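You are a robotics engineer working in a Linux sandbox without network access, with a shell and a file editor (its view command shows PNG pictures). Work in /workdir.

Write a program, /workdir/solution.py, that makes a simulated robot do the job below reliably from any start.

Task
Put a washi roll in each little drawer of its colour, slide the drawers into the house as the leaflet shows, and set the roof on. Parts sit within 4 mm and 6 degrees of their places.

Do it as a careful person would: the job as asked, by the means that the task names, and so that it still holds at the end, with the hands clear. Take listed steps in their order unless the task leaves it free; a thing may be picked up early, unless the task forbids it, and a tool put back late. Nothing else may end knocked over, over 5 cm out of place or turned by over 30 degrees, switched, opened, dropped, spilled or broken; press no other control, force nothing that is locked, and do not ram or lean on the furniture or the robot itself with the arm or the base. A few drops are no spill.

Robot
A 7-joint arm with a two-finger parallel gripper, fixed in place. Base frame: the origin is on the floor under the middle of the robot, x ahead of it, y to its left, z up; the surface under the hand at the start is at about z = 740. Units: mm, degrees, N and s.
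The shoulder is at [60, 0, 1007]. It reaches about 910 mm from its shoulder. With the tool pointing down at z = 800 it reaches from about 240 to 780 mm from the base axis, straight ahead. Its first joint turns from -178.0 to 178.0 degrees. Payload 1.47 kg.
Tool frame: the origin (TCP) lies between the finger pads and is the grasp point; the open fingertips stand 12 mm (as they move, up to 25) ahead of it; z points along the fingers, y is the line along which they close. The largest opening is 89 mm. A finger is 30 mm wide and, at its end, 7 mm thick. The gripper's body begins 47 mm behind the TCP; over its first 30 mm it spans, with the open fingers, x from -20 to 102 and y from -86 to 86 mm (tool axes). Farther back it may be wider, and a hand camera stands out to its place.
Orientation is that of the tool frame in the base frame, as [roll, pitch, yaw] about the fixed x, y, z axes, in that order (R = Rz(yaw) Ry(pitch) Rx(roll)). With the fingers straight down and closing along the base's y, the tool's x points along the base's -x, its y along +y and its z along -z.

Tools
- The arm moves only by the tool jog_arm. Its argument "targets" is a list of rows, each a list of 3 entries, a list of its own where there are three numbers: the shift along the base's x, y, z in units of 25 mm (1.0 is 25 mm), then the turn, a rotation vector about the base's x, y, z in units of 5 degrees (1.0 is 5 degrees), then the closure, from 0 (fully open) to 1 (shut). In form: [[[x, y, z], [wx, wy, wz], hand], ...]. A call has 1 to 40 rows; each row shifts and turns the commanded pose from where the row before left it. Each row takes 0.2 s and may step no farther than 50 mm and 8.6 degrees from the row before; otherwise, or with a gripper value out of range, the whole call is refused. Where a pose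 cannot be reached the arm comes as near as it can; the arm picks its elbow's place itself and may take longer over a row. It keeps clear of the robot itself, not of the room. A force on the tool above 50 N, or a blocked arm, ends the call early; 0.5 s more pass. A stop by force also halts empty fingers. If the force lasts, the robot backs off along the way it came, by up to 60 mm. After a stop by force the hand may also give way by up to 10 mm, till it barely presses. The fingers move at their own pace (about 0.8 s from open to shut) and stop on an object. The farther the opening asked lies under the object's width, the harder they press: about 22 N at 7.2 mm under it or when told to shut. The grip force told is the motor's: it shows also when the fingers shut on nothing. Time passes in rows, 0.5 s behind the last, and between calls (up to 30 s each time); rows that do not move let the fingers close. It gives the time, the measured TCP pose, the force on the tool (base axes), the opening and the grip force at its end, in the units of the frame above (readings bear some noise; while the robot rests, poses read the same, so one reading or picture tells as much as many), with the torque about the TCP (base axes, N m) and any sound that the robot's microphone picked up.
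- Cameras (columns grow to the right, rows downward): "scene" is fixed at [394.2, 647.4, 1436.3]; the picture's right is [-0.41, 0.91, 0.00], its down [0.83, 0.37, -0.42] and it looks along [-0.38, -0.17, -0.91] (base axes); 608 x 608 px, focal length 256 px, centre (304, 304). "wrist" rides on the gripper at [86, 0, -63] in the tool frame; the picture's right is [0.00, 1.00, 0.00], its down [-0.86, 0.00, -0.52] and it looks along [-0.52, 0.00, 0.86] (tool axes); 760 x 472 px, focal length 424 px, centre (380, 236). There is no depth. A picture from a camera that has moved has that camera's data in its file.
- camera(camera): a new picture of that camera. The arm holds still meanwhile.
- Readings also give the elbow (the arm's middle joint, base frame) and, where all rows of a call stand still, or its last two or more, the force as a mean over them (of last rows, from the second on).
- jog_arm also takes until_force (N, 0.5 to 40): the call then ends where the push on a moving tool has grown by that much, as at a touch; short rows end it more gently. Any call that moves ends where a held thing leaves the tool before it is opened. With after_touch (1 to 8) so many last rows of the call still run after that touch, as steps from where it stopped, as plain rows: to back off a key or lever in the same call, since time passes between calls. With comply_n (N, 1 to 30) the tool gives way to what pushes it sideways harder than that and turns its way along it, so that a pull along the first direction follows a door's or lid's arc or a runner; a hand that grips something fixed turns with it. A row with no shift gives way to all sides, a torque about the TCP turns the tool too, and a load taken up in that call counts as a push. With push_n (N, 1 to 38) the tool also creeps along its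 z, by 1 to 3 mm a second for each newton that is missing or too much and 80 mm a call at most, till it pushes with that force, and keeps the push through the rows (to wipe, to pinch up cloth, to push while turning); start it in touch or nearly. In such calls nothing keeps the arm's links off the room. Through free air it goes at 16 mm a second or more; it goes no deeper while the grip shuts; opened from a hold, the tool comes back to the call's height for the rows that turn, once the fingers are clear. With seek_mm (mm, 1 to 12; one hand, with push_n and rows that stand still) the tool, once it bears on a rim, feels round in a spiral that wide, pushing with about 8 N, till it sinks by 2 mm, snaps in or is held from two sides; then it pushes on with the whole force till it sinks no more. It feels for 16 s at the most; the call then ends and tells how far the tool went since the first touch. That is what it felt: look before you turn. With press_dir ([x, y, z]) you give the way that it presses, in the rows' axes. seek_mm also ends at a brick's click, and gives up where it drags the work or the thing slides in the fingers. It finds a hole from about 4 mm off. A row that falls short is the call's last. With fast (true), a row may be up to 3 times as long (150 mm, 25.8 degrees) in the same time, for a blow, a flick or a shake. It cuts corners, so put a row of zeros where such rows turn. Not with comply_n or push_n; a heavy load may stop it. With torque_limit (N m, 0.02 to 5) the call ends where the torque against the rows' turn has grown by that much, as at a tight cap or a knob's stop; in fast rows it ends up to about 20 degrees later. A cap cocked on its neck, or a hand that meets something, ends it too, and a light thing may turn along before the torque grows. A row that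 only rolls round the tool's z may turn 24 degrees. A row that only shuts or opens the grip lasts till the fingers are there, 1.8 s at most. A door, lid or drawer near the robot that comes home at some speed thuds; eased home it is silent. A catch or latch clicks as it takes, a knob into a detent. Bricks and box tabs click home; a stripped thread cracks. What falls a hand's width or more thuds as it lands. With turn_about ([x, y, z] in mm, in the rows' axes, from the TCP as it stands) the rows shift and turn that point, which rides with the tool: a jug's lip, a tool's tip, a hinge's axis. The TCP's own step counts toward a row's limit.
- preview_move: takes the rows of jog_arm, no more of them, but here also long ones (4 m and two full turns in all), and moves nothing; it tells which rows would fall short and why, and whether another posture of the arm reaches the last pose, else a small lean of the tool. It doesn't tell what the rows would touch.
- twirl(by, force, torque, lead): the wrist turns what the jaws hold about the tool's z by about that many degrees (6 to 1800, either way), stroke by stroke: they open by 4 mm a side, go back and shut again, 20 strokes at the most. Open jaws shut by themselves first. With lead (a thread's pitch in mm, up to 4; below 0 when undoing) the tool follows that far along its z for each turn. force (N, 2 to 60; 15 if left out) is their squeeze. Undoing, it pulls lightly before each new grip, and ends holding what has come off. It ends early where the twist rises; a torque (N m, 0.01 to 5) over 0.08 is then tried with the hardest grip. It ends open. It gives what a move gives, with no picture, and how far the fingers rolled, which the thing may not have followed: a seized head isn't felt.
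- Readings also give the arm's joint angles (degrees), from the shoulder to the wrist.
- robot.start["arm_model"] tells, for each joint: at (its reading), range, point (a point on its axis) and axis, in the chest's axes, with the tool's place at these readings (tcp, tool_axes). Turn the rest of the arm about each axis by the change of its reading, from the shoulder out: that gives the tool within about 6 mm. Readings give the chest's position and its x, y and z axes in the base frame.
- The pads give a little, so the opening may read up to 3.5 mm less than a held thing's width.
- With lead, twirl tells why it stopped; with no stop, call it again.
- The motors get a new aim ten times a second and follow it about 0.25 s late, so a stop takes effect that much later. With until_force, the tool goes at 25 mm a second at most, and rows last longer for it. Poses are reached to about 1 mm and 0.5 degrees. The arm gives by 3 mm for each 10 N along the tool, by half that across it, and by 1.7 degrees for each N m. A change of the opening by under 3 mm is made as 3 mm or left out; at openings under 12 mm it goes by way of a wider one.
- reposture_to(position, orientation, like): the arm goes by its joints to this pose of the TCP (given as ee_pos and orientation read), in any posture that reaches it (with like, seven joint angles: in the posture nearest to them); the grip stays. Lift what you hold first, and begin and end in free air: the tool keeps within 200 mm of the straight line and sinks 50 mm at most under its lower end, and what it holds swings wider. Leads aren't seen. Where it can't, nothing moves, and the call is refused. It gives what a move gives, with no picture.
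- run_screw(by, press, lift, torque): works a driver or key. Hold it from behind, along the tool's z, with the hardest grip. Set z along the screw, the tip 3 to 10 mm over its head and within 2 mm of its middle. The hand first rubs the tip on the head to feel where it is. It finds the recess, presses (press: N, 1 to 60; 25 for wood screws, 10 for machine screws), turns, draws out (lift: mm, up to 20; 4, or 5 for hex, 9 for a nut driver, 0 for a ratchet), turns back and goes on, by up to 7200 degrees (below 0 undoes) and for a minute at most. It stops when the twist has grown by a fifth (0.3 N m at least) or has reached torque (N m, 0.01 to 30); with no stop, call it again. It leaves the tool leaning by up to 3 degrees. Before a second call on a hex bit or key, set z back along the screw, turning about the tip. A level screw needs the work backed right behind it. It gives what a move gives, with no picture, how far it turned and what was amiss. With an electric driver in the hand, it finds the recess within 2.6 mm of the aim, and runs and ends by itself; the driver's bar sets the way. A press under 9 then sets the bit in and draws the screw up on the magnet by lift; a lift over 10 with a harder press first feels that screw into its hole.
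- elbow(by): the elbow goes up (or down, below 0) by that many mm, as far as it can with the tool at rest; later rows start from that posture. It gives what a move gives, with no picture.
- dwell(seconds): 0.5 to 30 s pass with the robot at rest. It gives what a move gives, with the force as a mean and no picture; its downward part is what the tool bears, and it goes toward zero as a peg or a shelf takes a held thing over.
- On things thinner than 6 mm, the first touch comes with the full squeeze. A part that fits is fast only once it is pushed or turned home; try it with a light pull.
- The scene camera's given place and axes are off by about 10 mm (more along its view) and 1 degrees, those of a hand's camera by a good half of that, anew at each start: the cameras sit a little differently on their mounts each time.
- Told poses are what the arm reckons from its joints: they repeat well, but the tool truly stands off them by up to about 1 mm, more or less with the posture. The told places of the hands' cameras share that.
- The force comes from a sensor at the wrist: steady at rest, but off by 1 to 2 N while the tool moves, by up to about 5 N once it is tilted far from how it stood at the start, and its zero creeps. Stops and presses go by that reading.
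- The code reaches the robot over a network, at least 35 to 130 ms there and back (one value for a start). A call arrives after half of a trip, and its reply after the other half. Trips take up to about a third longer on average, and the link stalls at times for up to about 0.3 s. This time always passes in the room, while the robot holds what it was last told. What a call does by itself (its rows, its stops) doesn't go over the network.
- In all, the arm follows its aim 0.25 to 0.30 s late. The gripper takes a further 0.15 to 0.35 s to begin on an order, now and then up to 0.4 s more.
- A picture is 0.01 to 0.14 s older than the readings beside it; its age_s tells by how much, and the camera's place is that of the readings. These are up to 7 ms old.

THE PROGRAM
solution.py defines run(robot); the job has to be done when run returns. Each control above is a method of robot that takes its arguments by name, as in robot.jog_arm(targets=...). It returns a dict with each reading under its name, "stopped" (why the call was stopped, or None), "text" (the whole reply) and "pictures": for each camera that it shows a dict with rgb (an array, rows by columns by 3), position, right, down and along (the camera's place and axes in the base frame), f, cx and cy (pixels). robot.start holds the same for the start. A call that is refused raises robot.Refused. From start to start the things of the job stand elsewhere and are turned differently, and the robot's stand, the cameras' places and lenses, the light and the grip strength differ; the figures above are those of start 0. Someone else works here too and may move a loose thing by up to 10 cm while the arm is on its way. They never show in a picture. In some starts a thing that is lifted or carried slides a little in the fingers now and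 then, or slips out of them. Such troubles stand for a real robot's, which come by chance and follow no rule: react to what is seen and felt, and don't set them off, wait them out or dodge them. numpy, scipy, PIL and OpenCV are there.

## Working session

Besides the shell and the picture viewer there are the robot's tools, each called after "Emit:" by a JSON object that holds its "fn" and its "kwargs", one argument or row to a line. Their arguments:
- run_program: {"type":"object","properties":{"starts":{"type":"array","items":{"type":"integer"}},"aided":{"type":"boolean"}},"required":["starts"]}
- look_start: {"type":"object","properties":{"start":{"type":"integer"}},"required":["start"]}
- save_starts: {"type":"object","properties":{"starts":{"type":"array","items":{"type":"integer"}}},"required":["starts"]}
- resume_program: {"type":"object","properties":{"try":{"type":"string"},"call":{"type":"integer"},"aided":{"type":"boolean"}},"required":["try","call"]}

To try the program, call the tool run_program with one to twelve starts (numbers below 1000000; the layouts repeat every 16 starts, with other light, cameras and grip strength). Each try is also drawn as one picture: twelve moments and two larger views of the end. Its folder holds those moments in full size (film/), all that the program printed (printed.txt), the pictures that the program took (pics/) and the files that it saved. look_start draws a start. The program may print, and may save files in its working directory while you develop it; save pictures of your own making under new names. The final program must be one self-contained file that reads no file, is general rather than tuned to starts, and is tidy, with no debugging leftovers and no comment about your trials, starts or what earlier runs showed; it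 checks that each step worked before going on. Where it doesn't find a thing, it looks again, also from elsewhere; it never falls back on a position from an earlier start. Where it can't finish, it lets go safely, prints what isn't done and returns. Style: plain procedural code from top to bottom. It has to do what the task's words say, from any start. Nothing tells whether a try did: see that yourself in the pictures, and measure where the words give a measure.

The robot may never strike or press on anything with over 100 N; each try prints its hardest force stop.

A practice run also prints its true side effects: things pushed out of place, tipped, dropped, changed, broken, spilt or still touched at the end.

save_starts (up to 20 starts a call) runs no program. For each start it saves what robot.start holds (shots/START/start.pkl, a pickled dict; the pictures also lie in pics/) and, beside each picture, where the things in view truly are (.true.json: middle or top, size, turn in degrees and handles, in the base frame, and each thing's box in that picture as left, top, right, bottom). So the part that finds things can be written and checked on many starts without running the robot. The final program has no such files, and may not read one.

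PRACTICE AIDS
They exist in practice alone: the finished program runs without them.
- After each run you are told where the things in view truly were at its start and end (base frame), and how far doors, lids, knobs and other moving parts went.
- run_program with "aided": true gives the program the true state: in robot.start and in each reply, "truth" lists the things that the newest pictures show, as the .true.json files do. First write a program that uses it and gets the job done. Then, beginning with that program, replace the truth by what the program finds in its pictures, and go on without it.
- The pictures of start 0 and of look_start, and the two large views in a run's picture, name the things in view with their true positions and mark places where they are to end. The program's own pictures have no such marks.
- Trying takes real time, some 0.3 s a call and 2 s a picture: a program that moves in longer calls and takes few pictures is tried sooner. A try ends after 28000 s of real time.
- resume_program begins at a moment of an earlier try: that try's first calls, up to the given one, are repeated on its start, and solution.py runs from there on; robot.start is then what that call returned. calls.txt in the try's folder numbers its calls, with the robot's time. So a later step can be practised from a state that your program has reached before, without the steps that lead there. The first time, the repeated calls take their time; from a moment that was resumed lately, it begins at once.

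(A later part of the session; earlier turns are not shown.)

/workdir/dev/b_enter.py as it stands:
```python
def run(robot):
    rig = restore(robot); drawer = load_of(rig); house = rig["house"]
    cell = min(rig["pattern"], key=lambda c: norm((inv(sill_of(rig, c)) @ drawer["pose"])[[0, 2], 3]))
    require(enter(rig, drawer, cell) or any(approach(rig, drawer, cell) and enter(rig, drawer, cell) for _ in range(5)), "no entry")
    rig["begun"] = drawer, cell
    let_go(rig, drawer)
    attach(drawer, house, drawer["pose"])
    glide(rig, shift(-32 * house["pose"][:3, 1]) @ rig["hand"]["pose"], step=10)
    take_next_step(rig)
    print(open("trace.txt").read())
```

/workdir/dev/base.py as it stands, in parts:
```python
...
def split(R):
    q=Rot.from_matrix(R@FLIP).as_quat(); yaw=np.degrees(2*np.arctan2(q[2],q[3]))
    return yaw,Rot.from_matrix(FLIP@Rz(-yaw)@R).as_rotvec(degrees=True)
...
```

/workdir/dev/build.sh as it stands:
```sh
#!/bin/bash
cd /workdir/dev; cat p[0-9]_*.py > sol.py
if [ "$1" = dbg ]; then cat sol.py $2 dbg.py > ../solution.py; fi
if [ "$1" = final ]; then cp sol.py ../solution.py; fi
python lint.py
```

```bash
cd /workdir/dev; sed -i 's/f"   {g\[.stages.\]\[-1\]} dz/f"   {np.round(g['"'"'stages'"'"'][-1], 1)} dz/' dbg.py; grep -c "np.round(g" dbg.py; python mk.py 039_start111 85 b_enter.py; ./build.sh dbg x_res.py
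```

```text
1
039_start111 call 297
```

Emit:
{"fn": "resume_program", "kwargs": {
  "try": "039_start111",
  "call": 297
}}

```text
start 111: the program ran to its end; ended at 557 s after 22 calls; force stops 0; side effects: none; picture: runs/041_start111/film.png
truly, at the start (base frame, mm): drawer house middle [434.0, 486.0, 789.0], turned 178.0 degrees; teal matchbox tray middle [84.0, 542.0, 756.0], turned 29.0 degrees; teal washi roll middle [731.0, 110.0, 753.0], turned -34.0 degrees; yellow matchbox tray middle [289.0, 520.0, 757.0], turned -140.0 degrees; yellow washi roll middle [630.0, 48.0, 753.0], turned 31.0 degrees; pink matchbox tray middle [298.0, 681.0, 757.0], turned -45.0 degrees; pink washi roll middle [710.0, 177.0, 753.0], turned -48.0 degrees; yellow matchbox tray middle [82.0, 677.0, 757.0], turned -133.0 degrees; yellow washi roll middle [522.0, 182.0, 753.0], turned -119.0 degrees; pink matchbox tray middle [241.0, 737.0, 757.0], turned -45.0 degrees; pink washi roll middle [640.0, 363.0, 753.0], turned -145.0 degrees; teal matchbox tray middle [376.0, 633.0, 757.0], turned 177.0 degrees; teal washi roll middle [534.0, 319.0, 751.0], turned 124.0 degrees; pink matchbox tray middle [231.0, 613.0, 757.0], turned -45.0 degrees; pink washi roll middle [579.0, 279.0, 753.0], turned 123.0 degrees; teal matchbox tray middle [198.0, 490.0, 757.0], turned 116.0 degrees
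truly, at the end (base frame, mm): drawer house middle [405.0, 453.0, 789.0], turned -163.0 degrees; teal matchbox tray middle [84.0, 542.0, 756.0], turned 29.0 degrees; teal washi roll middle [81.0, 545.0, 755.0], turned 39.0 degrees; yellow matchbox tray middle [403.0, 460.0, 765.0], turned -163.0 degrees; yellow washi roll middle [86.0, 674.0, 755.0], turned 119.0 degrees; pink matchbox tray middle [298.0, 681.0, 757.0], turned -45.0 degrees; pink washi roll middle [245.0, 742.0, 755.0], turned -3.0 degrees; yellow matchbox tray middle [82.0, 677.0, 757.0], turned -133.0 degrees; pink matchbox tray middle [241.0, 737.0, 757.0], turned -45.0 degrees; pink washi roll middle [302.0, 684.0, 755.0], turned -108.0 degrees; teal matchbox tray middle [376.0, 633.0, 757.0], turned 177.0 degrees; teal washi roll middle [376.0, 627.0, 755.0], turned 116.0 degrees; pink matchbox tray middle [360.0, 447.0, 765.0], turned -163.0 degrees; teal matchbox tray middle [198.0, 490.0, 757.0], turned 116.0 degrees; teal washi roll middle [193.0, 487.0, 755.0], turned -46.0 degrees; yellow matchbox tray middle [174.0, 670.0, 757.0], turned -45.0 degrees
   [2 2 8] dz 0.00 err [0.1 0.3 0.7] [ 0.1  0.  -0.1] f [ 0.3 -0.1 -0.1]
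   [2 0 8] dz -0.60 err [0.6 0.1 0.2] [ 0.1  0.  -0.1] f [ 0.2 -0.2  0.1]
   [2 0 8] dz -1.20 err [ 0.6  0.2 -0.4] [ 0.2  0.  -0.1] f [ 0.2 -0.1  1.5]
   [10  0  0] dz -0.84 err [-0.3  0.1 -0.6] [-0.   0.1 -0.2] f [0.2 0.1 0.1]
0-1 depth_in 10.6 [ 2.4  0.1 -0.2] [0.6 0.4 0.2] house [404.8 453.6 739.2] -163.1
   [20.] dz -0.05 err [ 1.   0.4 -0.2] [-0.4  0.1 -0.1] f [0.2 0.2 0.4]
1-2 depth_in 19.9 [-0.2  0.1 -0.3] [-0.2 -0.   0. ] house [403.9 452.8 739.1] -162.9
0-2 enter True [403.9 452.8 739.1] -162.9
2-3 house_stands True 25 [404.2 453.2 738.9] -162.9
3-3 stands_out (0, 2) 32.5 2.0
3-4 house_stands True 25 [404.4 452.6 738.4] -162.6
4-4 stands_out (0, 2) 1.0 0.0

pictures 4 real 25
```

```bash
cd /workdir/dev; sed -n 97,101p mock.py | cut -c1-200; ./build.sh dbg
```

```text
def m_out(rig,cell):
    d=rig['begun'][0] if rig['begun'] and rig['begun'][1]==cell else rig['cells'][cell]; S=sill_of(rig,cell); out=25-(inv(S)@d['pose'])[1,3]
    k=in_sight(rig['view'],at(S,[[x,-out-0.3,1] for x in (-18,-15,-12,-9,9,12,15,18)]),boxes_but(rig['things'],*with_contents(rig,rig['house'])))
    return out if k.mean()>0.6 else None
def m_lower(rig,place): return glide(rig,raised(place,25)@inv(rig['roof']['seat']),place@inv(rig['roof']['seat']))
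```

Emit:
{"fn": "run_program", "kwargs": {
  "starts": [116,117,118,119,120,121,122,123,124,125,126,127]
}}

```text
start 116: the program ran to its end; ended at 1119 s after 651 calls; force stops 0; side effects: none; picture: runs/042_start116/film.png
truly, at the start (base frame, mm): drawer house middle [473.0, -233.0, 789.0], turned 36.0 degrees; teal matchbox tray middle [250.0, 111.0, 757.0], turned -66.0 degrees; teal washi roll middle [337.0, -341.0, 751.0], turned -161.0 degrees; yellow matchbox tray middle [405.0, -29.0, 757.0], turned -77.0 degrees; yellow washi roll middle [289.0, -640.0, 751.0], turned 152.0 degrees; pink matchbox tray middle [495.0, 70.0, 757.0], turned -89.0 degrees; pink washi roll middle [305.0, -577.0, 753.0], turned 53.0 degrees; yellow matchbox tray middle [266.0, 224.0, 757.0], turned 70.0 degrees; yellow washi roll middle [440.0, -588.0, 753.0], turned 102.0 degrees; pink matchbox tray middle [495.0, 150.0, 757.0], turned -89.0 degrees; pink washi roll middle [418.0, -637.0, 753.0], turned 158.0 degrees; teal matchbox tray middle [520.0, 213.0, 757.0], turned -87.0 degrees; teal washi roll middle [424.0, -490.0, 753.0], turned -80.0 degrees; pink matchbox tray middle [375.0, 50.0, 757.0], turned -24.0 degrees; pink washi roll middle [357.0, -524.0, 753.0], turned -148.0 degrees; teal matchbox tray middle [504.0, -33.0, 757.0], turned -7.0 degrees
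truly, at the end (base frame, mm): drawer house middle [465.0, -223.0, 789.0], turned 37.0 degrees; teal matchbox tray middle [505.0, -201.0, 790.0], turned 37.0 degrees; yellow matchbox tray middle [470.0, -228.0, 765.0], turned 37.0 degrees; pink matchbox tray middle [506.0, -201.0, 765.0], turned 37.0 degrees; yellow matchbox tray middle [505.0, -201.0, 815.0], turned 37.0 degrees; pink matchbox tray middle [434.0, -256.0, 815.0], turned 37.0 degrees; pink washi roll middle [432.0, -251.0, 814.0], turned -3.0 degrees; teal matchbox tray middle [471.0, -229.0, 815.0], turned 37.0 degrees; teal washi roll middle [468.0, -226.0, 814.0], turned 140.0 degrees; pink matchbox tray middle [470.0, -228.0, 790.0], turned 37.0 degrees; teal matchbox tray middle [434.0, -256.0, 765.0], turned 37.0 degrees; yellow matchbox tray middle [434.0, -255.0, 790.0], turned 37.0 degrees; card roof middle [466.0, -223.0, 856.0], turned -143.0 degrees; drawer house leaflet middle [741.0, -210.0, 873.0], turned -86.0 degrees; drawer house parts board middle [401.0, -497.0, 743.0], turned -94.0 degrees
[67] Trouble: the yellow roll isn't where it was.
Done: the drawers are filled and in the house, and the roof is on.
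pictures 161 real 859

start 117: the program ran to its end; ended at 1151 s after 652 calls; force stops 0; side effects: none; picture: runs/042_start117/film.png
truly, at the start (base frame, mm): drawer house middle [430.0, -242.0, 789.0], turned 73.0 degrees; teal matchbox tray middle [427.0, -2.0, 757.0], turned -22.0 degrees; teal washi roll middle [258.0, -381.0, 751.0], turned 140.0 degrees; yellow matchbox tray middle [431.0, 245.0, 755.0], turned -171.0 degrees; yellow washi roll middle [422.0, -537.0, 753.0], turned -169.0 degrees; pink matchbox tray middle [492.0, 74.0, 757.0], turned -90.0 degrees; pink washi roll middle [442.0, -631.0, 753.0], turned 162.0 degrees; yellow matchbox tray middle [260.0, 107.0, 757.0], turned -124.0 degrees; yellow washi roll middle [250.0, -445.0, 751.0], turned 127.0 degrees; pink matchbox tray middle [492.0, 154.0, 757.0], turned -90.0 degrees; pink washi roll middle [245.0, -603.0, 753.0], turned 66.0 degrees; teal matchbox tray middle [534.0, -12.0, 757.0], turned -84.0 degrees; teal washi roll middle [378.0, -357.0, 753.0], turned 167.0 degrees; pink matchbox tray middle [397.0, 74.0, 757.0], turned -90.0 degrees; pink washi roll middle [343.0, -466.0, 753.0], turned 18.0 degrees; teal matchbox tray middle [312.0, -35.0, 757.0], turned -40.0 degrees
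truly, at the end (base frame, mm): drawer house middle [426.0, -244.0, 789.0], turned 73.0 degrees; teal matchbox tray middle [446.0, -203.0, 790.0], turned 73.0 degrees; yellow matchbox tray middle [445.0, -203.0, 815.0], turned 73.0 degrees; pink matchbox tray middle [446.0, -202.0, 765.0], turned 73.0 degrees; yellow matchbox tray middle [420.0, -290.0, 790.0], turned 73.0 degrees; pink matchbox tray middle [420.0, -290.0, 815.0], turned 73.0 degrees; teal matchbox tray middle [420.0, -289.0, 765.0], turned 73.0 degrees; pink matchbox tray middle [433.0, -246.0, 790.0], turned 73.0 degrees; teal matchbox tray middle [433.0, -246.0, 815.0], turned 73.0 degrees; yellow matchbox tray middle [433.0, -246.0, 765.0], turned 73.0 degrees; card roof middle [426.0, -243.0, 856.0], turned 74.0 degrees; drawer house leaflet middle [736.0, -166.0, 873.0], turned -84.0 degrees; drawer house parts board middle [404.0, -499.0, 743.0], turned -96.0 degrees
[68] Trouble: the pink roll slipped out of the fingers.
[79] Trouble: the pink drawer doesn't sit right in the fingers.
Done: the drawers are filled and in the house, and the roof is on.
pictures 174 real 861

start 118: the program ran to its end; ended at 1044 s after 594 calls; force stops 0; side effects: none; picture: runs/042_start118/film.png
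truly, at the start (base frame, mm): drawer house middle [167.0, 455.0, 789.0], turned -126.0 degrees; teal matchbox tray middle [-198.0, 323.0, 757.0], turned 113.0 degrees; teal washi roll middle [330.0, 290.0, 752.0], turned 56.0 degrees; yellow matchbox tray middle [-72.0, 447.0, 757.0], turned 0.0 degrees; yellow washi roll middle [406.0, 288.0, 752.0], turned -153.0 degrees; pink matchbox tray middle [-153.0, 542.0, 757.0], turned 0.0 degrees; pink washi roll middle [263.0, 362.0, 753.0], turned 128.0 degrees; yellow matchbox tray middle [-317.0, 322.0, 756.0], turned 113.0 degrees; yellow washi roll middle [491.0, 487.0, 753.0], turned -15.0 degrees; pink matchbox tray middle [-233.0, 542.0, 757.0], turned 0.0 degrees; pink washi roll middle [364.0, 384.0, 753.0], turned -125.0 degrees; teal matchbox tray middle [-79.0, 593.0, 757.0], turned 20.0 degrees; teal washi roll middle [260.0, 479.0, 751.0], turned 80.0 degrees; pink matchbox tray middle [-161.0, 460.0, 757.0], turned -66.0 degrees; pink washi roll middle [459.0, 406.0, 753.0], turned -177.0 degrees; teal matchbox tray middle [-52.0, 321.0, 757.0], turned -130.0 degrees
truly, at the end (base frame, mm): drawer house middle [171.0, 452.0, 789.0], turned -125.0 degrees; teal matchbox tray middle [165.0, 456.0, 815.0], turned -125.0 degrees; yellow matchbox tray middle [165.0, 456.0, 765.0], turned -125.0 degrees; pink matchbox tray middle [139.0, 419.0, 765.0], turned -125.0 degrees; yellow matchbox tray middle [138.0, 419.0, 815.0], turned -125.0 degrees; pink matchbox tray middle [191.0, 494.0, 815.0], turned -125.0 degrees; teal matchbox tray middle [190.0, 494.0, 765.0], turned -125.0 degrees; pink matchbox tray middle [166.0, 456.0, 790.0], turned -125.0 degrees; teal matchbox tray middle [139.0, 419.0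, 790.0], turned -125.0 degrees; yellow matchbox tray middle [191.0, 494.0, 790.0], turned -125.0 degrees; card roof middle [171.0, 452.0, 856.0], turned -125.0 degrees; drawer house leaflet middle [88.0, 795.0, 873.0], turned 12.0 degrees; drawer house parts board middle [-172.0, 447.0, 743.0], turned 0.0 degrees; drawer house parts board middle [408.0, 443.0, 743.0], turned -1.0 degrees
Done: the drawers are filled and in the house, and the roof is on.
pictures 160 real 788

start 119: the program ran to its end; ended at 1048 s after 607 calls; force stops 0; side effects: none; picture: runs/042_start119/film.png
truly, at the start (base frame, mm): drawer house middle [157.0, 562.0, 789.0], turned -141.0 degrees; teal matchbox tray middle [-138.0, 338.0, 756.0], turned -32.0 degrees; teal washi roll middle [506.0, 365.0, 753.0], turned 37.0 degrees; yellow matchbox tray middle [34.0, 500.0, 757.0], turned -139.0 degrees; yellow washi roll middle [542.0, 437.0, 753.0], turned 28.0 degrees; pink matchbox tray middle [-72.0, 587.0, 757.0], turned 0.0 degrees; pink washi roll middle [418.0, 455.0, 753.0], turned 26.0 degrees; yellow matchbox tray middle [-37.0, 406.0, 757.0], turned -14.0 degrees; yellow washi roll middle [390.0, 512.0, 753.0], turned 38.0 degrees; pink matchbox tray middle [-152.0, 587.0, 757.0], turned 0.0 degrees; pink washi roll middle [565.0, 384.0, 753.0], turned 6.0 degrees; teal matchbox tray middle [-236.0, 551.0, 756.0], turned 108.0 degrees; teal washi roll middle [453.0, 377.0, 753.0], turned -77.0 degrees; pink matchbox tray middle [-72.0, 492.0, 757.0], turned 0.0 degrees; pink washi roll middle [591.0, 587.0, 753.0], turned 15.0 degrees; teal matchbox tray middle [51.0, 398.0, 757.0], turned -53.0 degrees
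truly, at the end (base frame, mm): drawer house middle [160.0, 554.0, 789.0], turned -140.0 degrees; teal matchbox tray middle [156.0, 559.0, 815.0], turned -140.0 degrees; yellow matchbox tray middle [156.0, 560.0, 765.0], turned -140.0 degrees; pink matchbox tray middle [121.0, 530.0, 765.0], turned -140.0 degrees; yellow matchbox tray middle [190.0, 588.0, 790.0], turned -140.0 degrees; pink matchbox tray middle [191.0, 588.0, 815.0], turned -140.0 degrees; teal matchbox tray middle [122.0, 530.0, 790.0], turned -139.0 degrees; pink matchbox tray middle [156.0, 559.0, 790.0], turned -139.0 degrees; teal matchbox tray middle [191.0, 588.0, 765.0], turned -140.0 degrees; yellow matchbox tray middle [122.0, 529.0, 815.0], turned -140.0 degrees; card roof middle [160.0, 554.0, 856.0], turned 40.0 degrees; drawer house leaflet middle [193.0, 846.0, 873.0], turned -1.0 degrees; drawer house parts board middle [-92.0, 492.0, 743.0], turned 0.0 degrees
[20] Trouble: the yellow roll slipped out of the fingers.
Done: the drawers are filled and in the house, and the roof is on.
pictures 163 real 800

start 120: the program ran to its end; ended at 1065 s after 602 calls; force stops 0; side effects: none; picture: runs/042_start120/film.png
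truly, at the start (base frame, mm): drawer house middle [211.0, 481.0, 789.0], turned 122.0 degrees; teal matchbox tray middle [-243.0, 299.0, 757.0], turned -131.0 degrees; teal washi roll middle [339.0, 357.0, 753.0], turned 146.0 degrees; yellow matchbox tray middle [1.0, 459.0, 756.0], turned 162.0 degrees; yellow washi roll middle [301.0, 408.0, 753.0], turned 6.0 degrees; pink matchbox tray middle [-124.0, 536.0, 757.0], turned 1.0 degrees; pink washi roll middle [470.0, 494.0, 753.0], turned -7.0 degrees; yellow matchbox tray middle [-270.0, 395.0, 757.0], turned 157.0 degrees; yellow washi roll middle [546.0, 310.0, 753.0], turned 146.0 degrees; pink matchbox tray middle [-229.0, 543.0, 757.0], turned -63.0 degrees; pink washi roll middle [553.0, 476.0, 753.0], turned -84.0 degrees; teal matchbox tray middle [-5.0, 362.0, 757.0], turned 164.0 degrees; teal washi roll middle [305.0, 520.0, 753.0], turned -139.0 degrees; pink matchbox tray middle [-123.0, 441.0, 757.0], turned 1.0 degrees; pink washi roll middle [451.0, 434.0, 753.0], turned 95.0 degrees; teal matchbox tray middle [-85.0, 343.0, 757.0], turned -45.0 degrees
truly, at the end (base frame, mm): drawer house middle [204.0, 478.0, 789.0], turned 124.0 degrees; teal matchbox tray middle [210.0, 481.0, 815.0], turned 124.0 degrees; yellow matchbox tray middle [210.0, 482.0, 765.0], turned 124.0 degrees; pink matchbox tray middle [184.0, 519.0, 765.0], turned 124.0 degrees; yellow matchbox tray middle [185.0, 519.0, 815.0], turned 124.0 degrees; pink matchbox tray middle [234.0, 444.0, 815.0], turned 124.0 degrees; teal matchbox tray middle [234.0, 444.0, 765.0], turned 124.0 degrees; pink matchbox tray middle [210.0, 482.0, 790.0], turned 124.0 degrees; teal matchbox tray middle [185.0, 519.0, 790.0],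 turned 124.0 degrees; yellow matchbox tray middle [234.0, 445.0, 790.0], turned 124.0 degrees; card roof middle [204.0, 477.0, 856.0], turned -56.0 degrees; drawer house parts board middle [440.0, 448.0, 743.0], turned 0.0 degrees; drawer house leaflet middle [132.0, 780.0, 873.0], turned 5.0 degrees
[36] Trouble: the pink roll isn't where it was.
Done: the drawers are filled and in the house, and the roof is on.
pictures 161 real 800

start 121: the program ran to its end; ended at 1108 s after 641 calls; force stops 0; side effects: none; picture: runs/042_start121/film.png
truly, at the start (base frame, mm): drawer house middle [133.0, 562.0, 789.0], turned -8.0 degrees; teal washi roll middle [511.0, 463.0, 753.0], turned -108.0 degrees; yellow matchbox tray middle [-58.0, 586.0, 757.0], turned 35.0 degrees; yellow washi roll middle [276.0, 363.0, 753.0], turned -38.0 degrees; pink matchbox tray middle [-166.0, 590.0, 757.0], turned 9.0 degrees; pink washi roll middle [529.0, 355.0, 753.0], turned -112.0 degrees; yellow washi roll middle [271.0, 468.0, 753.0], turned 136.0 degrees; pink washi roll middle [358.0, 460.0, 753.0], turned 5.0 degrees; teal matchbox tray middle [-48.0, 381.0, 757.0], turned 74.0 degrees; teal washi roll middle [326.0, 369.0, 753.0], turned 90.0 degrees; pink matchbox tray middle [-150.0, 496.0, 757.0], turned 9.0 degrees; pink washi roll middle [445.0, 426.0, 753.0], turned -52.0 degrees; teal washi roll middle [340.0, 514.0, 753.0], turned 171.0 degrees; yellow washi roll middle [379.0, 346.0, 753.0], turned 41.0 degrees; card roof middle [341.0, 618.0, 772.0], turned 176.0 degrees; drawer house parts board middle [-170.0, 494.0, 743.0], turned 9.0 degrees
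truly, at the end (base frame, mm): drawer house middle [133.0, 580.0, 789.0], turned -2.0 degrees; teal matchbox tray middle [177.0, 570.0, 790.0], turned -2.0 degrees; yellow matchbox tray middle [133.0, 572.0, 765.0], turned -2.0 degrees; pink matchbox tray middle [133.0, 573.0, 790.0], turned -2.0 degrees; yellow matchbox tray middle [177.0, 572.0, 815.0], turned -2.0 degrees; pink matchbox tray middle [87.0, 574.0, 815.0], turned -2.0 degrees; teal matchbox tray middle [88.0, 575.0, 765.0], turned -2.0 degrees; teal washi roll middle [177.0, 576.0, 789.0], turned 168.0 degrees; pink matchbox tray middle [178.0, 572.0, 765.0], turned -2.0 degrees; teal matchbox tray middle [133.0, 573.0, 815.0], turned -2.0 degrees; yellow matchbox tray middle [88.0, 574.0, 790.0], turned -2.0 degrees; card roof middle [132.0, 581.0, 856.0], turned 178.0 degrees; drawer house parts board middle [414.0, 471.0, 743.0], turned 0.0 degrees; drawer house parts board middle [-170.0, 494.0, 743.0], turned 9.0 degrees; drawer house leaflet middle [120.0, 820.0, 873.0], turned 7.0 degrees
truly, parts that move: carton front wall turns from 90 (shut) to 0 (open) degrees: 0 at the start, 0 to 0 on the way, 0 at the end
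[23] Trouble: the teal roll isn't where it was.
[163] Trouble: the roof doesn't sit true.
Done: the drawers are filled and in the house, and the roof is on.
pictures 170 real 849

start 122: the program ran to its end; ended at 1054 s after 612 calls; force stops 0; side effects: none; picture: runs/042_start122/film.png
truly, at the start (base frame, mm): drawer house middle [179.0, 518.0, 789.0], turned -151.0 degrees; teal matchbox tray middle [-176.0, 373.0, 757.0], turned -94.0 degrees; teal washi roll middle [469.0, 344.0, 753.0], turned -154.0 degrees; yellow matchbox tray middle [32.0, 464.0, 757.0], turned -9.0 degrees; yellow washi roll middle [567.0, 530.0, 753.0], turned -173.0 degrees; pink matchbox tray middle [-65.0, 566.0, 757.0], turned 63.0 degrees; pink washi roll middle [477.0, 428.0, 753.0], turned 142.0 degrees; yellow matchbox tray middle [-237.0, 470.0, 756.0], turned -177.0 degrees; yellow washi roll middle [631.0, 370.0, 753.0], turned 114.0 degrees; pink matchbox tray middle [-144.0, 590.0, 757.0], turned -4.0 degrees; pink washi roll middle [571.0, 411.0, 753.0], turned -112.0 degrees; teal matchbox tray middle [30.0, 622.0, 757.0], turned -174.0 degrees; teal washi roll middle [388.0, 644.0, 751.0], turned -104.0 degrees; pink matchbox tray middle [-81.0, 471.0, 757.0], turned -55.0 degrees; pink washi roll middle [369.0, 478.0, 751.0], turned -114.0 degrees; teal matchbox tray middle [5.0, 373.0, 757.0], turned 131.0 degrees
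truly, at the end (base frame, mm): drawer house middle [189.0, 503.0, 789.0], turned -146.0 degrees; teal matchbox tray middle [185.0, 510.0, 815.0], turned -146.0 degrees; yellow matchbox tray middle [185.0, 510.0, 765.0], turned -146.0 degrees; pink matchbox tray middle [148.0, 484.0, 765.0], turned -145.0 degrees; yellow matchbox tray middle [148.0, 484.0, 815.0], turned -146.0 degrees; pink matchbox tray middle [222.0, 534.0, 815.0], turned -146.0 degrees; teal matchbox tray middle [222.0, 536.0, 765.0], turned -145.0 degrees; pink matchbox tray middle [186.0, 509.0, 790.0], turned -146.0 degrees; teal matchbox tray middle [149.0, 484.0, 790.0], turned -146.0 degrees; yellow matchbox tray middle [222.0, 534.0, 790.0], turned -146.0 degrees; card roof middle [188.0, 504.0, 856.0], turned 34.0 degrees; drawer house leaflet middle [261.0, 817.0, 873.0], turned -10.0 degrees; drawer house parts board middle [-90.0, 492.0, 743.0], turned -4.0 degrees
Done: the drawers are filled and in the house, and the roof is on.
pictures 163 real 801

start 123: the program ran to its end; ended at 1114 s after 623 calls; force stops 0; side effects: none; picture: runs/042_start123/film.png
truly, at the start (base frame, mm): drawer house middle [430.0, -101.0, 789.0], turned -13.0 degrees; teal matchbox tray middle [514.0, 310.0, 757.0], turned -93.0 degrees; teal washi roll middle [246.0, -439.0, 752.0], turned 155.0 degrees; yellow matchbox tray middle [431.0, 40.0, 755.0], turned 54.0 degrees; yellow washi roll middle [414.0, -353.0, 753.0], turned 42.0 degrees; pink matchbox tray middle [492.0, 170.0, 757.0], turned -90.0 degrees; pink washi roll middle [301.0, -494.0, 753.0], turned 4.0 degrees; yellow matchbox tray middle [271.0, 278.0, 757.0], turned -127.0 degrees; yellow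 washi roll middle [347.0, -538.0, 753.0], turned -173.0 degrees; pink matchbox tray middle [492.0, 250.0, 757.0], turned -90.0 degrees; pink washi roll middle [492.0, -370.0, 753.0], turned -96.0 degrees; teal matchbox tray middle [538.0, 41.0, 756.0], turned -48.0 degrees; teal washi roll middle [526.0, -264.0, 751.0], turned -4.0 degrees; pink matchbox tray middle [398.0, 152.0, 757.0], turned 90.0 degrees; pink washi roll middle [363.0, -450.0, 753.0], turned -116.0 degrees; teal matchbox tray middle [262.0, 145.0, 757.0], turned 77.0 degrees
truly, at the end (base frame, mm): drawer house middle [433.0, -94.0, 789.0], turned -12.0 degrees; teal matchbox tray middle [432.0, -101.0, 815.0], turned -12.0 degrees; yellow matchbox tray middle [432.0, -101.0, 765.0], turned -12.0 degrees; pink matchbox tray middle [432.0, -101.0, 790.0], turned -12.0 degrees; yellow matchbox tray middle [476.0, -110.0, 815.0], turned -12.0 degrees; pink matchbox tray middle [388.0, -91.0, 815.0], turned -12.0 degrees; teal matchbox tray middle [388.0, -91.0, 765.0], turned -12.0 degrees; pink matchbox tray middle [476.0, -110.0, 765.0], turned -12.0 degrees; teal matchbox tray middle [476.0, -110.0, 790.0], turned -12.0 degrees; yellow matchbox tray middle [388.0, -92.0, 790.0], turned -12.0 degrees; card roof middle [433.0, -94.0, 856.0], turned -11.0 degrees; drawer house parts board middle [403.0, -417.0, 743.0], turned -88.0 degrees; drawer house leaflet middle [732.0, -128.0, 873.0], turned -83.0 degrees
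Done: the drawers are filled and in the house, and the roof is on.
pictures 164 real 852

start 124: the program ran to its end; ended at 1191 s after 668 calls; force stops 0; side effects: none; picture: runs/042_start124/film.png
truly, at the start (base frame, mm): drawer house middle [198.0, 451.0, 789.0], turned 48.0 degrees; teal matchbox tray middle [-262.0, 290.0, 756.0], turned 10.0 degrees; teal washi roll middle [555.0, 497.0, 753.0], turned 92.0 degrees; yellow matchbox tray middle [-112.0, 306.0, 757.0], turned 45.0 degrees; yellow washi roll middle [328.0, 609.0, 752.0], turned 150.0 degrees; pink matchbox tray middle [-125.0, 543.0, 757.0], turned 1.0 degrees; pink washi roll middle [323.0, 464.0, 753.0], turned 78.0 degrees; yellow matchbox tray middle [-290.0, 384.0, 756.0], turned -11.0 degrees; yellow washi roll middle [314.0, 533.0, 753.0], turned -88.0 degrees; pink matchbox tray middle [-205.0, 543.0, 757.0], turned 1.0 degrees; pink washi roll middle [513.0, 303.0, 752.0], turned 84.0 degrees; teal matchbox tray middle [-20.0, 548.0, 757.0], turned 68.0 degrees; teal washi roll middle [529.0, 396.0, 753.0], turned 105.0 degrees; pink matchbox tray middle [-124.0, 448.0, 757.0], turned 1.0 degrees; pink washi roll middle [454.0, 334.0, 753.0], turned -95.0 degrees; teal matchbox tray middle [2.0, 352.0, 756.0], turned -3.0 degrees
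truly, at the end (base frame, mm): drawer house middle [194.0, 456.0, 789.0], turned 49.0 degrees; teal matchbox tray middle [200.0, 450.0, 815.0], turned 50.0 degrees; yellow matchbox tray middle [200.0, 451.0, 765.0], turned 50.0 degrees; pink matchbox tray middle [228.0, 485.0, 765.0], turned 49.0 degrees; yellow matchbox tray middle [228.0, 485.0, 815.0], turned 50.0 degrees; pink matchbox tray middle [199.0, 451.0, 790.0], turned 50.0 degrees; teal matchbox tray middle [228.0, 485.0, 790.0], turned 49.0 degrees; pink matchbox tray middle [170.0, 417.0, 815.0], turned 50.0 degrees; teal matchbox tray middle [170.0, 418.0, 765.0], turned 49.0 degrees; yellow matchbox tray middle [170.0, 417.0, 790.0], turned 50.0 degrees; card roof middle [194.0, 456.0, 856.0], turned -131.0 degrees; drawer house parts board middle [441.0, 457.0, 743.0], turned 2.0 degrees; drawer house leaflet middle [148.0, 751.0, 873.0], turned -2.0 degrees
[48] Trouble: the pink roll isn't where it was.
[90] Trouble: the pink drawer can't be taken as it lies.
Done: the drawers are filled and in the house, and the roof is on.
pictures 161 real 896

start 125: the program ran to its end; ended at 1107 s after 602 calls; force stops 0; side effects: none; picture: runs/042_start125/film.png
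truly, at the start (base frame, mm): drawer house middle [186.0, 488.0, 789.0], turned 59.0 degrees; teal matchbox tray middle [-211.0, 408.0, 756.0], turned -21.0 degrees; teal washi roll middle [405.0, 503.0, 753.0], turned 105.0 degrees; yellow matchbox tray middle [-32.0, 315.0, 757.0], turned 48.0 degrees; yellow washi roll middle [566.0, 289.0, 751.0], turned -150.0 degrees; pink matchbox tray middle [-50.0, 551.0, 757.0], turned 3.0 degrees; pink washi roll middle [403.0, 291.0, 751.0], turned 153.0 degrees; yellow matchbox tray middle [-130.0, 356.0, 757.0], turned -172.0 degrees; yellow washi roll middle [342.0, 406.0, 753.0], turned -60.0 degrees; pink matchbox tray middle [-130.0, 547.0, 757.0], turned 3.0 degrees; pink washi roll middle [585.0, 375.0, 753.0], turned -61.0 degrees; teal matchbox tray middle [28.0, 521.0, 757.0], turned -55.0 degrees; teal washi roll middle [346.0, 341.0, 753.0], turned 161.0 degrees; pink matchbox tray middle [-45.0, 457.0, 757.0], turned 3.0 degrees; pink washi roll middle [609.0, 448.0, 753.0], turned -106.0 degrees; teal matchbox tray middle [30.0, 406.0, 757.0], turned -97.0 degrees
truly, at the end (base frame, mm): drawer house middle [171.0, 497.0, 789.0], turned 62.0 degrees; teal matchbox tray middle [177.0, 494.0, 815.0], turned 62.0 degrees; yellow matchbox tray middle [178.0, 494.0, 765.0], turned 62.0 degrees; pink matchbox tray middle [177.0, 493.0, 790.0], turned 62.0 degrees; yellow matchbox tray middle [198.0, 533.0, 815.0], turned 62.0 degrees; pink matchbox tray middle [156.0, 454.0, 815.0], turned 62.0 degrees; teal matchbox tray middle [198.0, 533.0, 790.0], turned 62.0 degrees; pink matchbox tray middle [198.0, 533.0, 765.0], turned 62.0 degrees; teal matchbox tray middle [156.0, 454.0, 765.0], turned 62.0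 degrees; yellow matchbox tray middle [156.0, 455.0, 790.0], turned 62.0 degrees; card roof middle [171.0, 498.0, 856.0], turned 62.0 degrees; drawer house parts board middle [465.0, 449.0, 743.0], turned -1.0 degrees; drawer house leaflet middle [229.0, 794.0, 873.0], turned 8.0 degrees; drawer house parts board middle [-65.0, 456.0, 743.0], turned 3.0 degrees
Done: the drawers are filled and in the house, and the roof is on.
pictures 157 real 835

start 126: the program ran to its end; ended at 1046 s after 590 calls; force stops 0; side effects: none; picture: runs/042_start126/film.png
truly, at the start (base frame, mm): drawer house middle [200.0, 473.0, 789.0], turned 168.0 degrees; teal matchbox tray middle [-240.0, 325.0, 757.0], turned -27.0 degrees; teal washi roll middle [578.0, 319.0, 753.0], turned 30.0 degrees; yellow matchbox tray middle [-39.0, 510.0, 757.0], turned -173.0 degrees; yellow washi roll middle [478.0, 288.0, 751.0], turned 178.0 degrees; pink matchbox tray middle [-120.0, 543.0, 757.0], turned 0.0 degrees; pink washi roll middle [505.0, 573.0, 753.0], turned -45.0 degrees; yellow matchbox tray middle [-150.0, 315.0, 757.0], turned -160.0 degrees; yellow washi roll middle [354.0, 423.0, 753.0], turned -33.0 degrees; pink matchbox tray middle [-210.0, 543.0, 757.0], turned 132.0 degrees; pink washi roll middle [362.0, 345.0, 753.0], turned 78.0 degrees; teal matchbox tray middle [-17.0, 600.0, 757.0], turned -70.0 degrees; teal washi roll middle [583.0, 430.0, 753.0], turned -116.0 degrees; pink matchbox tray middle [-99.0, 437.0, 757.0], turned -177.0 degrees; pink washi roll middle [559.0, 497.0, 753.0], turned 154.0 degrees; teal matchbox tray middle [-39.0, 314.0, 757.0], turned 13.0 degrees
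truly, at the end (base frame, mm): drawer house middle [202.0, 471.0, 789.0], turned 168.0 degrees; teal matchbox tray middle [203.0, 478.0, 815.0], turned 168.0 degrees; yellow matchbox tray middle [203.0, 478.0, 765.0], turned 168.0 degrees; pink matchbox tray middle [203.0, 478.0, 790.0], turned 168.0 degrees; yellow matchbox tray middle [247.0, 468.0, 790.0], turned 169.0 degrees; pink matchbox tray middle [247.0, 468.0, 815.0], turned 168.0 degrees; teal matchbox tray middle [248.0, 469.0, 765.0], turned 168.0 degrees; pink matchbox tray middle [159.0, 487.0, 765.0], turned 169.0 degrees; teal matchbox tray middle [159.0, 486.0, 790.0], turned 168.0 degrees; yellow matchbox tray middle [159.0, 486.0, 815.0], turned 168.0 degrees; card roof middle [201.0, 472.0, 856.0], turned 168.0 degrees; drawer house leaflet middle [171.0, 774.0, 873.0], turned -4.0 degrees; drawer house parts board middle [456.0, 446.0, 743.0], turned -1.0 degrees; drawer house parts board middle [-140.0, 448.0, 743.0], turned 0.0 degrees
Done: the drawers are filled and in the house, and the roof is on.
pictures 157 real 787

start 127: the program ran to its end; ended at 1091 s after 637 calls; force stops 0; side effects: none; picture: runs/042_start127/film.png
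truly, at the start (base frame, mm): drawer house middle [434.0, 486.0, 789.0], turned 178.0 degrees; teal matchbox tray middle [84.0, 542.0, 756.0], turned 29.0 degrees; teal washi roll middle [731.0, 110.0, 753.0], turned -34.0 degrees; yellow matchbox tray middle [289.0, 520.0, 757.0], turned -140.0 degrees; yellow washi roll middle [630.0, 48.0, 753.0], turned 31.0 degrees; pink matchbox tray middle [298.0, 681.0, 757.0], turned -45.0 degrees; pink washi roll middle [710.0, 177.0, 753.0], turned -48.0 degrees; yellow matchbox tray middle [82.0, 677.0, 757.0], turned -133.0 degrees; yellow washi roll middle [522.0, 182.0, 753.0], turned -119.0 degrees; pink matchbox tray middle [241.0, 737.0, 757.0], turned -45.0 degrees; pink washi roll middle [640.0, 363.0, 753.0], turned -145.0 degrees; teal matchbox tray middle [376.0, 633.0, 757.0], turned 177.0 degrees; teal washi roll middle [534.0, 319.0, 751.0], turned 124.0 degrees; pink matchbox tray middle [231.0, 613.0, 757.0], turned -45.0 degrees; pink washi roll middle [579.0, 279.0, 753.0], turned 123.0 degrees; teal matchbox tray middle [198.0, 490.0, 757.0], turned 116.0 degrees
truly, at the end (base frame, mm): drawer house middle [407.0, 448.0, 789.0], turned -164.0 degrees; teal matchbox tray middle [361.0, 443.0, 790.0], turned -164.0 degrees; yellow matchbox tray middle [404.0, 455.0, 765.0], turned -164.0 degrees; pink matchbox tray middle [405.0, 455.0, 790.0], turned -164.0 degrees; yellow matchbox tray middle [362.0, 443.0, 815.0], turned -164.0 degrees; pink matchbox tray middle [449.0, 467.0, 815.0], turned -164.0 degrees; teal matchbox tray middle [405.0, 455.0, 815.0], turned -164.0 degrees; pink matchbox tray middle [361.0, 443.0, 765.0], turned -164.0 degrees; teal matchbox tray middle [449.0, 467.0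, 765.0], turned -164.0 degrees; yellow matchbox tray middle [448.0, 467.0, 790.0], turned -164.0 degrees; card roof middle [406.0, 448.0, 856.0], turned 16.0 degrees; drawer house parts board middle [217.0, 628.0, 743.0], turned -45.0 degrees; drawer house leaflet middle [618.0, 672.0, 873.0], turned -48.0 degrees
Done: the drawers are filled and in the house, and the roof is on.
pictures 171 real 816
```

```bash
cd /workdir/runs; ls 042_start121; for s in 042_start1*; do python - $s <<'EOF'
import sys,re
L=open(sys.argv[1]+'/trace.txt').read().split('\n'); out=[]; cur=[]
for l in L:
    m=re.match(r'\d+-\d+ depth_in (\S+) \[\s*(\S+)\s+(\S+)\s+(\S+)\s*\]',l)
    if m: cur.append(f"{float(m[1]):.0f}/{float(m[2]):.0f}/{float(m[4]):.0f}")
    m=re.match(r'\d+-\d+ enter (\w+)',l)
    if m: out.append(('' if m[1]=='True' else 'FALSE:')+'>'.join(cur)); cur=[]
print(sys.argv[1][-3:],'  '.join(out))
EOF
done; tail -22 042_start121/trace.txt | cut -c1-130
```

```text
calls.txt
film
film.png
log.pkl
pics
printed.txt
solution.py
trace.txt
116 7/2/1>19/0/0  9/2/-0>20/0/-0  11/1/-0>20/0/-0  10/1/0>20/0/0  10/1/-0>20/-0/0  9/1/0>20/0/0  7/2/1>18/1/0  7/2/-2>18/0/-0  7/3/-0>19/0/0
117 8/1/-1>20/-0/-0  10/3/0>21/0/-0  11/2/0>20/0/0  10/3/0>21/1/0  11/2/0>21/1/0  11/2/0>21/0/-0  10/2/0>20/1/0  10/2/-0>21/0/-0  11/2/-0>20/0/-0
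118 9/2/-0>21/0/-0  10/2/0>20/0/-0  11/1/-0>20/-0/-0  9/2/-0>20/0/-0  10/2/-0>20/-0/-0  9/2/0>20/0/-0  9/1/-0>20/0/-0  10/2/-0>20/0/-0  10/2/-1>20/1/-0
119 6/4/-0>18/0/0  9/4/-1>21/0/0  8/2/1>19/0/-0  11/2/0>20/0/-0  9/2/0>20/0/0  9/2/-0>21/1/-0  9/4/-0>22/0/-0  10/4/0>21/0/-0  11/2/-0>20/0/-0
120 8/5/-1>19/-0/-1  11/4/-1>21/0/0  9/2/-0>20/0/-0  9/4/-1>21/1/-0  10/5/-0>20/-0/-0  11/2/-0>20/0/-0  8/3/0>20/1/-0  11/2/0>21/0/0  10/2/-0>20/0/0
121 10/1/0>20/-0/-0  10/1/-0>19/0/0  8/1/-2>18/-0/0  9/2/0>20/-0/-0  8/1/-1>19/0/-0  9/2/0>20/-0/0  7/1/1>18/0/0  8/1/-2>19/-0/-0  6/1/-2>17/0/0>21/-0/-0
122 9/2/1>20/0/0  8/1/-1>18/0/-0  8/2/-0>19/-0/0  8/1/-0>20/4/0>21/1/0  6/2/-2>18/1/-0  11/1/0>20/-0/-0  9/1/0>20/-0/-0  10/1/-0>21/0/-0  7/2/-1>18/0/-0
123 10/3/-0>21/0/0  11/2/-0>20/-0/-0  8/3/-2>20/0/-0  11/2/-0>20/-0/-0  10/4/-0>21/1/0  9/2/1>20/0/-0  11/2/-0>20/0/0  9/4/-1>21/0/-0  12/1/-0>20/0/-0
124 10/2/0>20/0/-0  10/4/0>20/1/-0  11/2/-0>19/0/-0  9/2/-0>20/0/0  10/1/-0>20/0/-0  10/2/0>20/1/0  10/2/0>21/0/0  8/3/-0>20/0/-0  10/2/-0>21/0/-0
125 9/1/0>20/-0/-0  8/1/-1>20/-0/-0  10/1/-0>20/0/0  9/1/-0>20/0/0  9/2/-0>20/-0/0  10/0/0>20/-0/0  7/2/1>18/0/-0  9/1/-1>20/-0/-0  6/1/-2>17/1/0>20/-0/0
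126 9/4/1>21/1/-0  9/1/-0>20/0/0  9/3/-1>21/0/0  12/4/0>21/0/0  10/2/1>21/1/0  11/2/0>21/0/-0  12/3/-0>20/1/0  12/2/1>20/0/0  11/2/0>20/0/-0
127 11/5/0>20/2/-0  8/2/-1>20/0/-0  8/3/1>18/0/1  11/2/0>20/0/0  7/3/1>19/0/-0  9/4/-1>21/0/-0  10/2/-0>20/0/-0  10/2/1>20/0/0  10/3/-0>20/0/-0
155-155 stands_out (1, 2) 2.0 0.0
155-155 stands_out (1, 0) 0.5 0.0
155-155 stands_out (2, 0) 0.5 0.0
155-155 stands_out (2, 2) -1.0 0.0
155-155 stands_out (2, 1) -1.0 0.0
158-159 house_stands True 10 [132.3 580.4 740.4] -1.6
159-162 lower_roof True
162-163 house_stands True 25 [131.9 580.1 740.8] -1.6
163-164 house_stands True 25 [131.8 580.2 741. ] -1.7
164-164 stands_out (0, 0) -0.5 0.0
164-164 stands_out (0, 1) 1.5 0.0
164-164 stands_out (0, 2) 1.0 0.0
164-164 stands_out (1, 1) 1.0 0.0
164-164 stands_out (1, 2) 2.0 0.0
164-164 stands_out (1, 0) 0.5 0.0
164-164 stands_out (2, 0) 0.5 0.0
164-164 stands_out (2, 2) -1.0 0.0
164-164 stands_out (2, 1) -0.5 0.0
167-168 house_stands True 10 [132.4 580.2 740.5] -1.7
168-169 lower_roof True
169-170 house_stands True 25 [131.7 579.8 740.7] -1.6
164-170 set_roof [-0.5 -0.3 89.3]
```

```bash
cd /workdir/dev; python v.py 042_start121 157-168 sc=0.45 nc=4 marks=1
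```

```text
(no output)
```

View /workdir/dev/t.png

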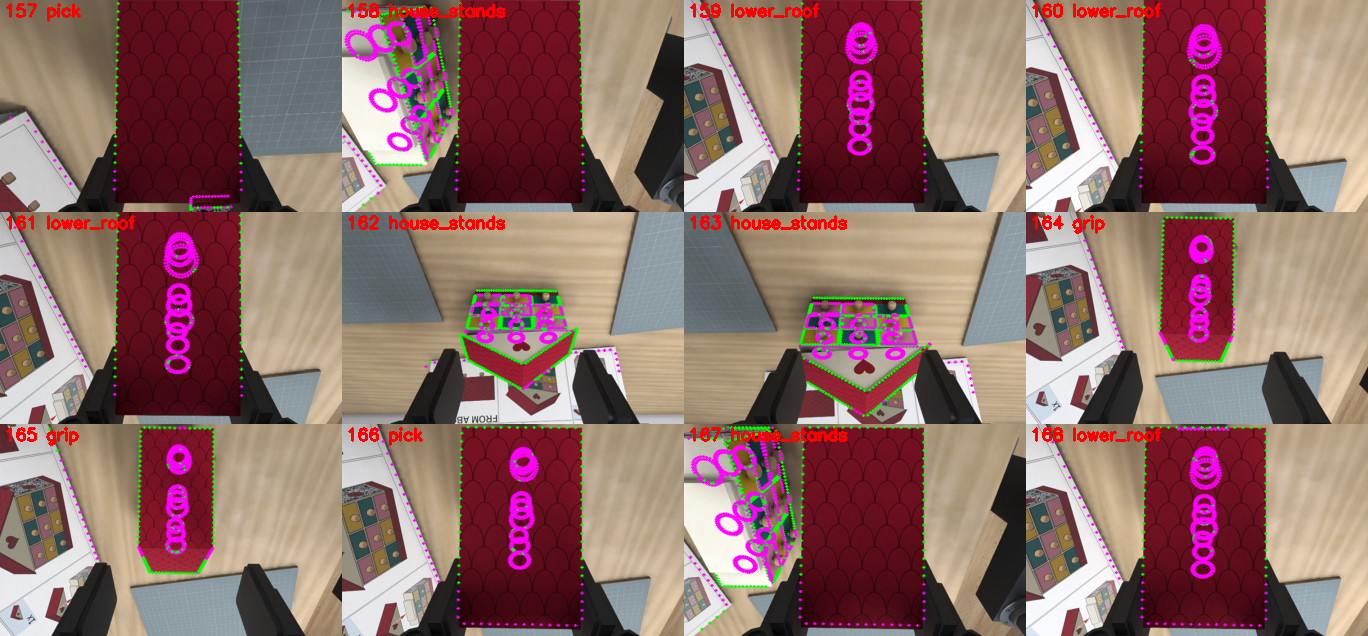

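```bash
cd /workdir/runs; for s in 029_* 031_* 039_* 042_*; do echo -n "${s#*start}:"; grep lower_roof $s/trace.txt | awk '{split($1,a,"-"); printf "%d%s ", a[2]-a[1], ($3=="True"?"":"F")}'; done; echo; cd ../dev; python v.py 042_start117 75-82 sc=0.45 nc=4 marks=1; grep -A5 -B3 "put_down" ../runs/042_start117/trace.txt | cut -c1-120
```

```text
74:1 75:1 76:1 1 77:1 78:3 79:1 83:1 85:1 100:1 101:1 102:1 103:1 104:1 105:1 106:1 107:1 96:1 97:1 98:1 99:1 108:109:110:1 111:112:113:1 114:4 115:1 116:1 117:1 118:1 119:1 120:1 121:3 1 122:3 123:1 124:1 125:2 126:1 127:1 
68-68 lose pink roll [ 319. -389.  782.]
70-75 fill pink [-0.3  0.2  2.2]
81-81 lose pink drawer [497.  73. 764.]
79-81 put_down pink drawer
81 straighten 50 False [ 65.  14. -59.] [-18.  19.  31.]
84-85 house_stands True 8 [ 429.8 -242.5  740.3] 73.5
   [2 2 8] dz 0.00 err [-0.3 -0.4 -0.4] [-0.1 -0.1  0.1] f [-0.2  0.1 -0. ]
   [2 0 8] dz -0.60 err [-0.6 -0.7 -0.2] [-0.  -0.1  0.1] f [-0.4 -0.4  0.7]
   [10  0  0] dz -0.56 err [-0.5 -0.1  0. ] [ 0.2  0.1 -0.1] f [-0.1 -0.  -0.1]
--
98-98 stands_out (0, 1) 31.5 0.0
98-99 house_stands True 25 [ 428.2 -242.3  740.2] 73.9
99-99 stands_out (0, 1) 0.5 0.0
102-104 put_down roof
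107-108 house_stands True 8 [ 428.3 -242.2  740.2] 73.9
   [2 2 8] dz 0.00 err [-0.1 -0.1 -1. ] [ 0.  -0.1 -0.2] f [-0.  -0.1 -0.1]
   [2 0 8] dz -0.60 err [-0.4  0.1 -0.6] [ 0.  -0.1 -0.2] f [-0.4 -0.4  0.9]
   [10  0  0] dz -1.00 err [-0.2  0.9 -0.9] [-0.   0.1  0.1] f [-0.  -0.2  1. ]
109-110 depth_in 10.9 [ 2.3 -0.1  0.1] [-0.   0.4  0.2] house [ 428.1 -242.2  740.6] 73.8
```

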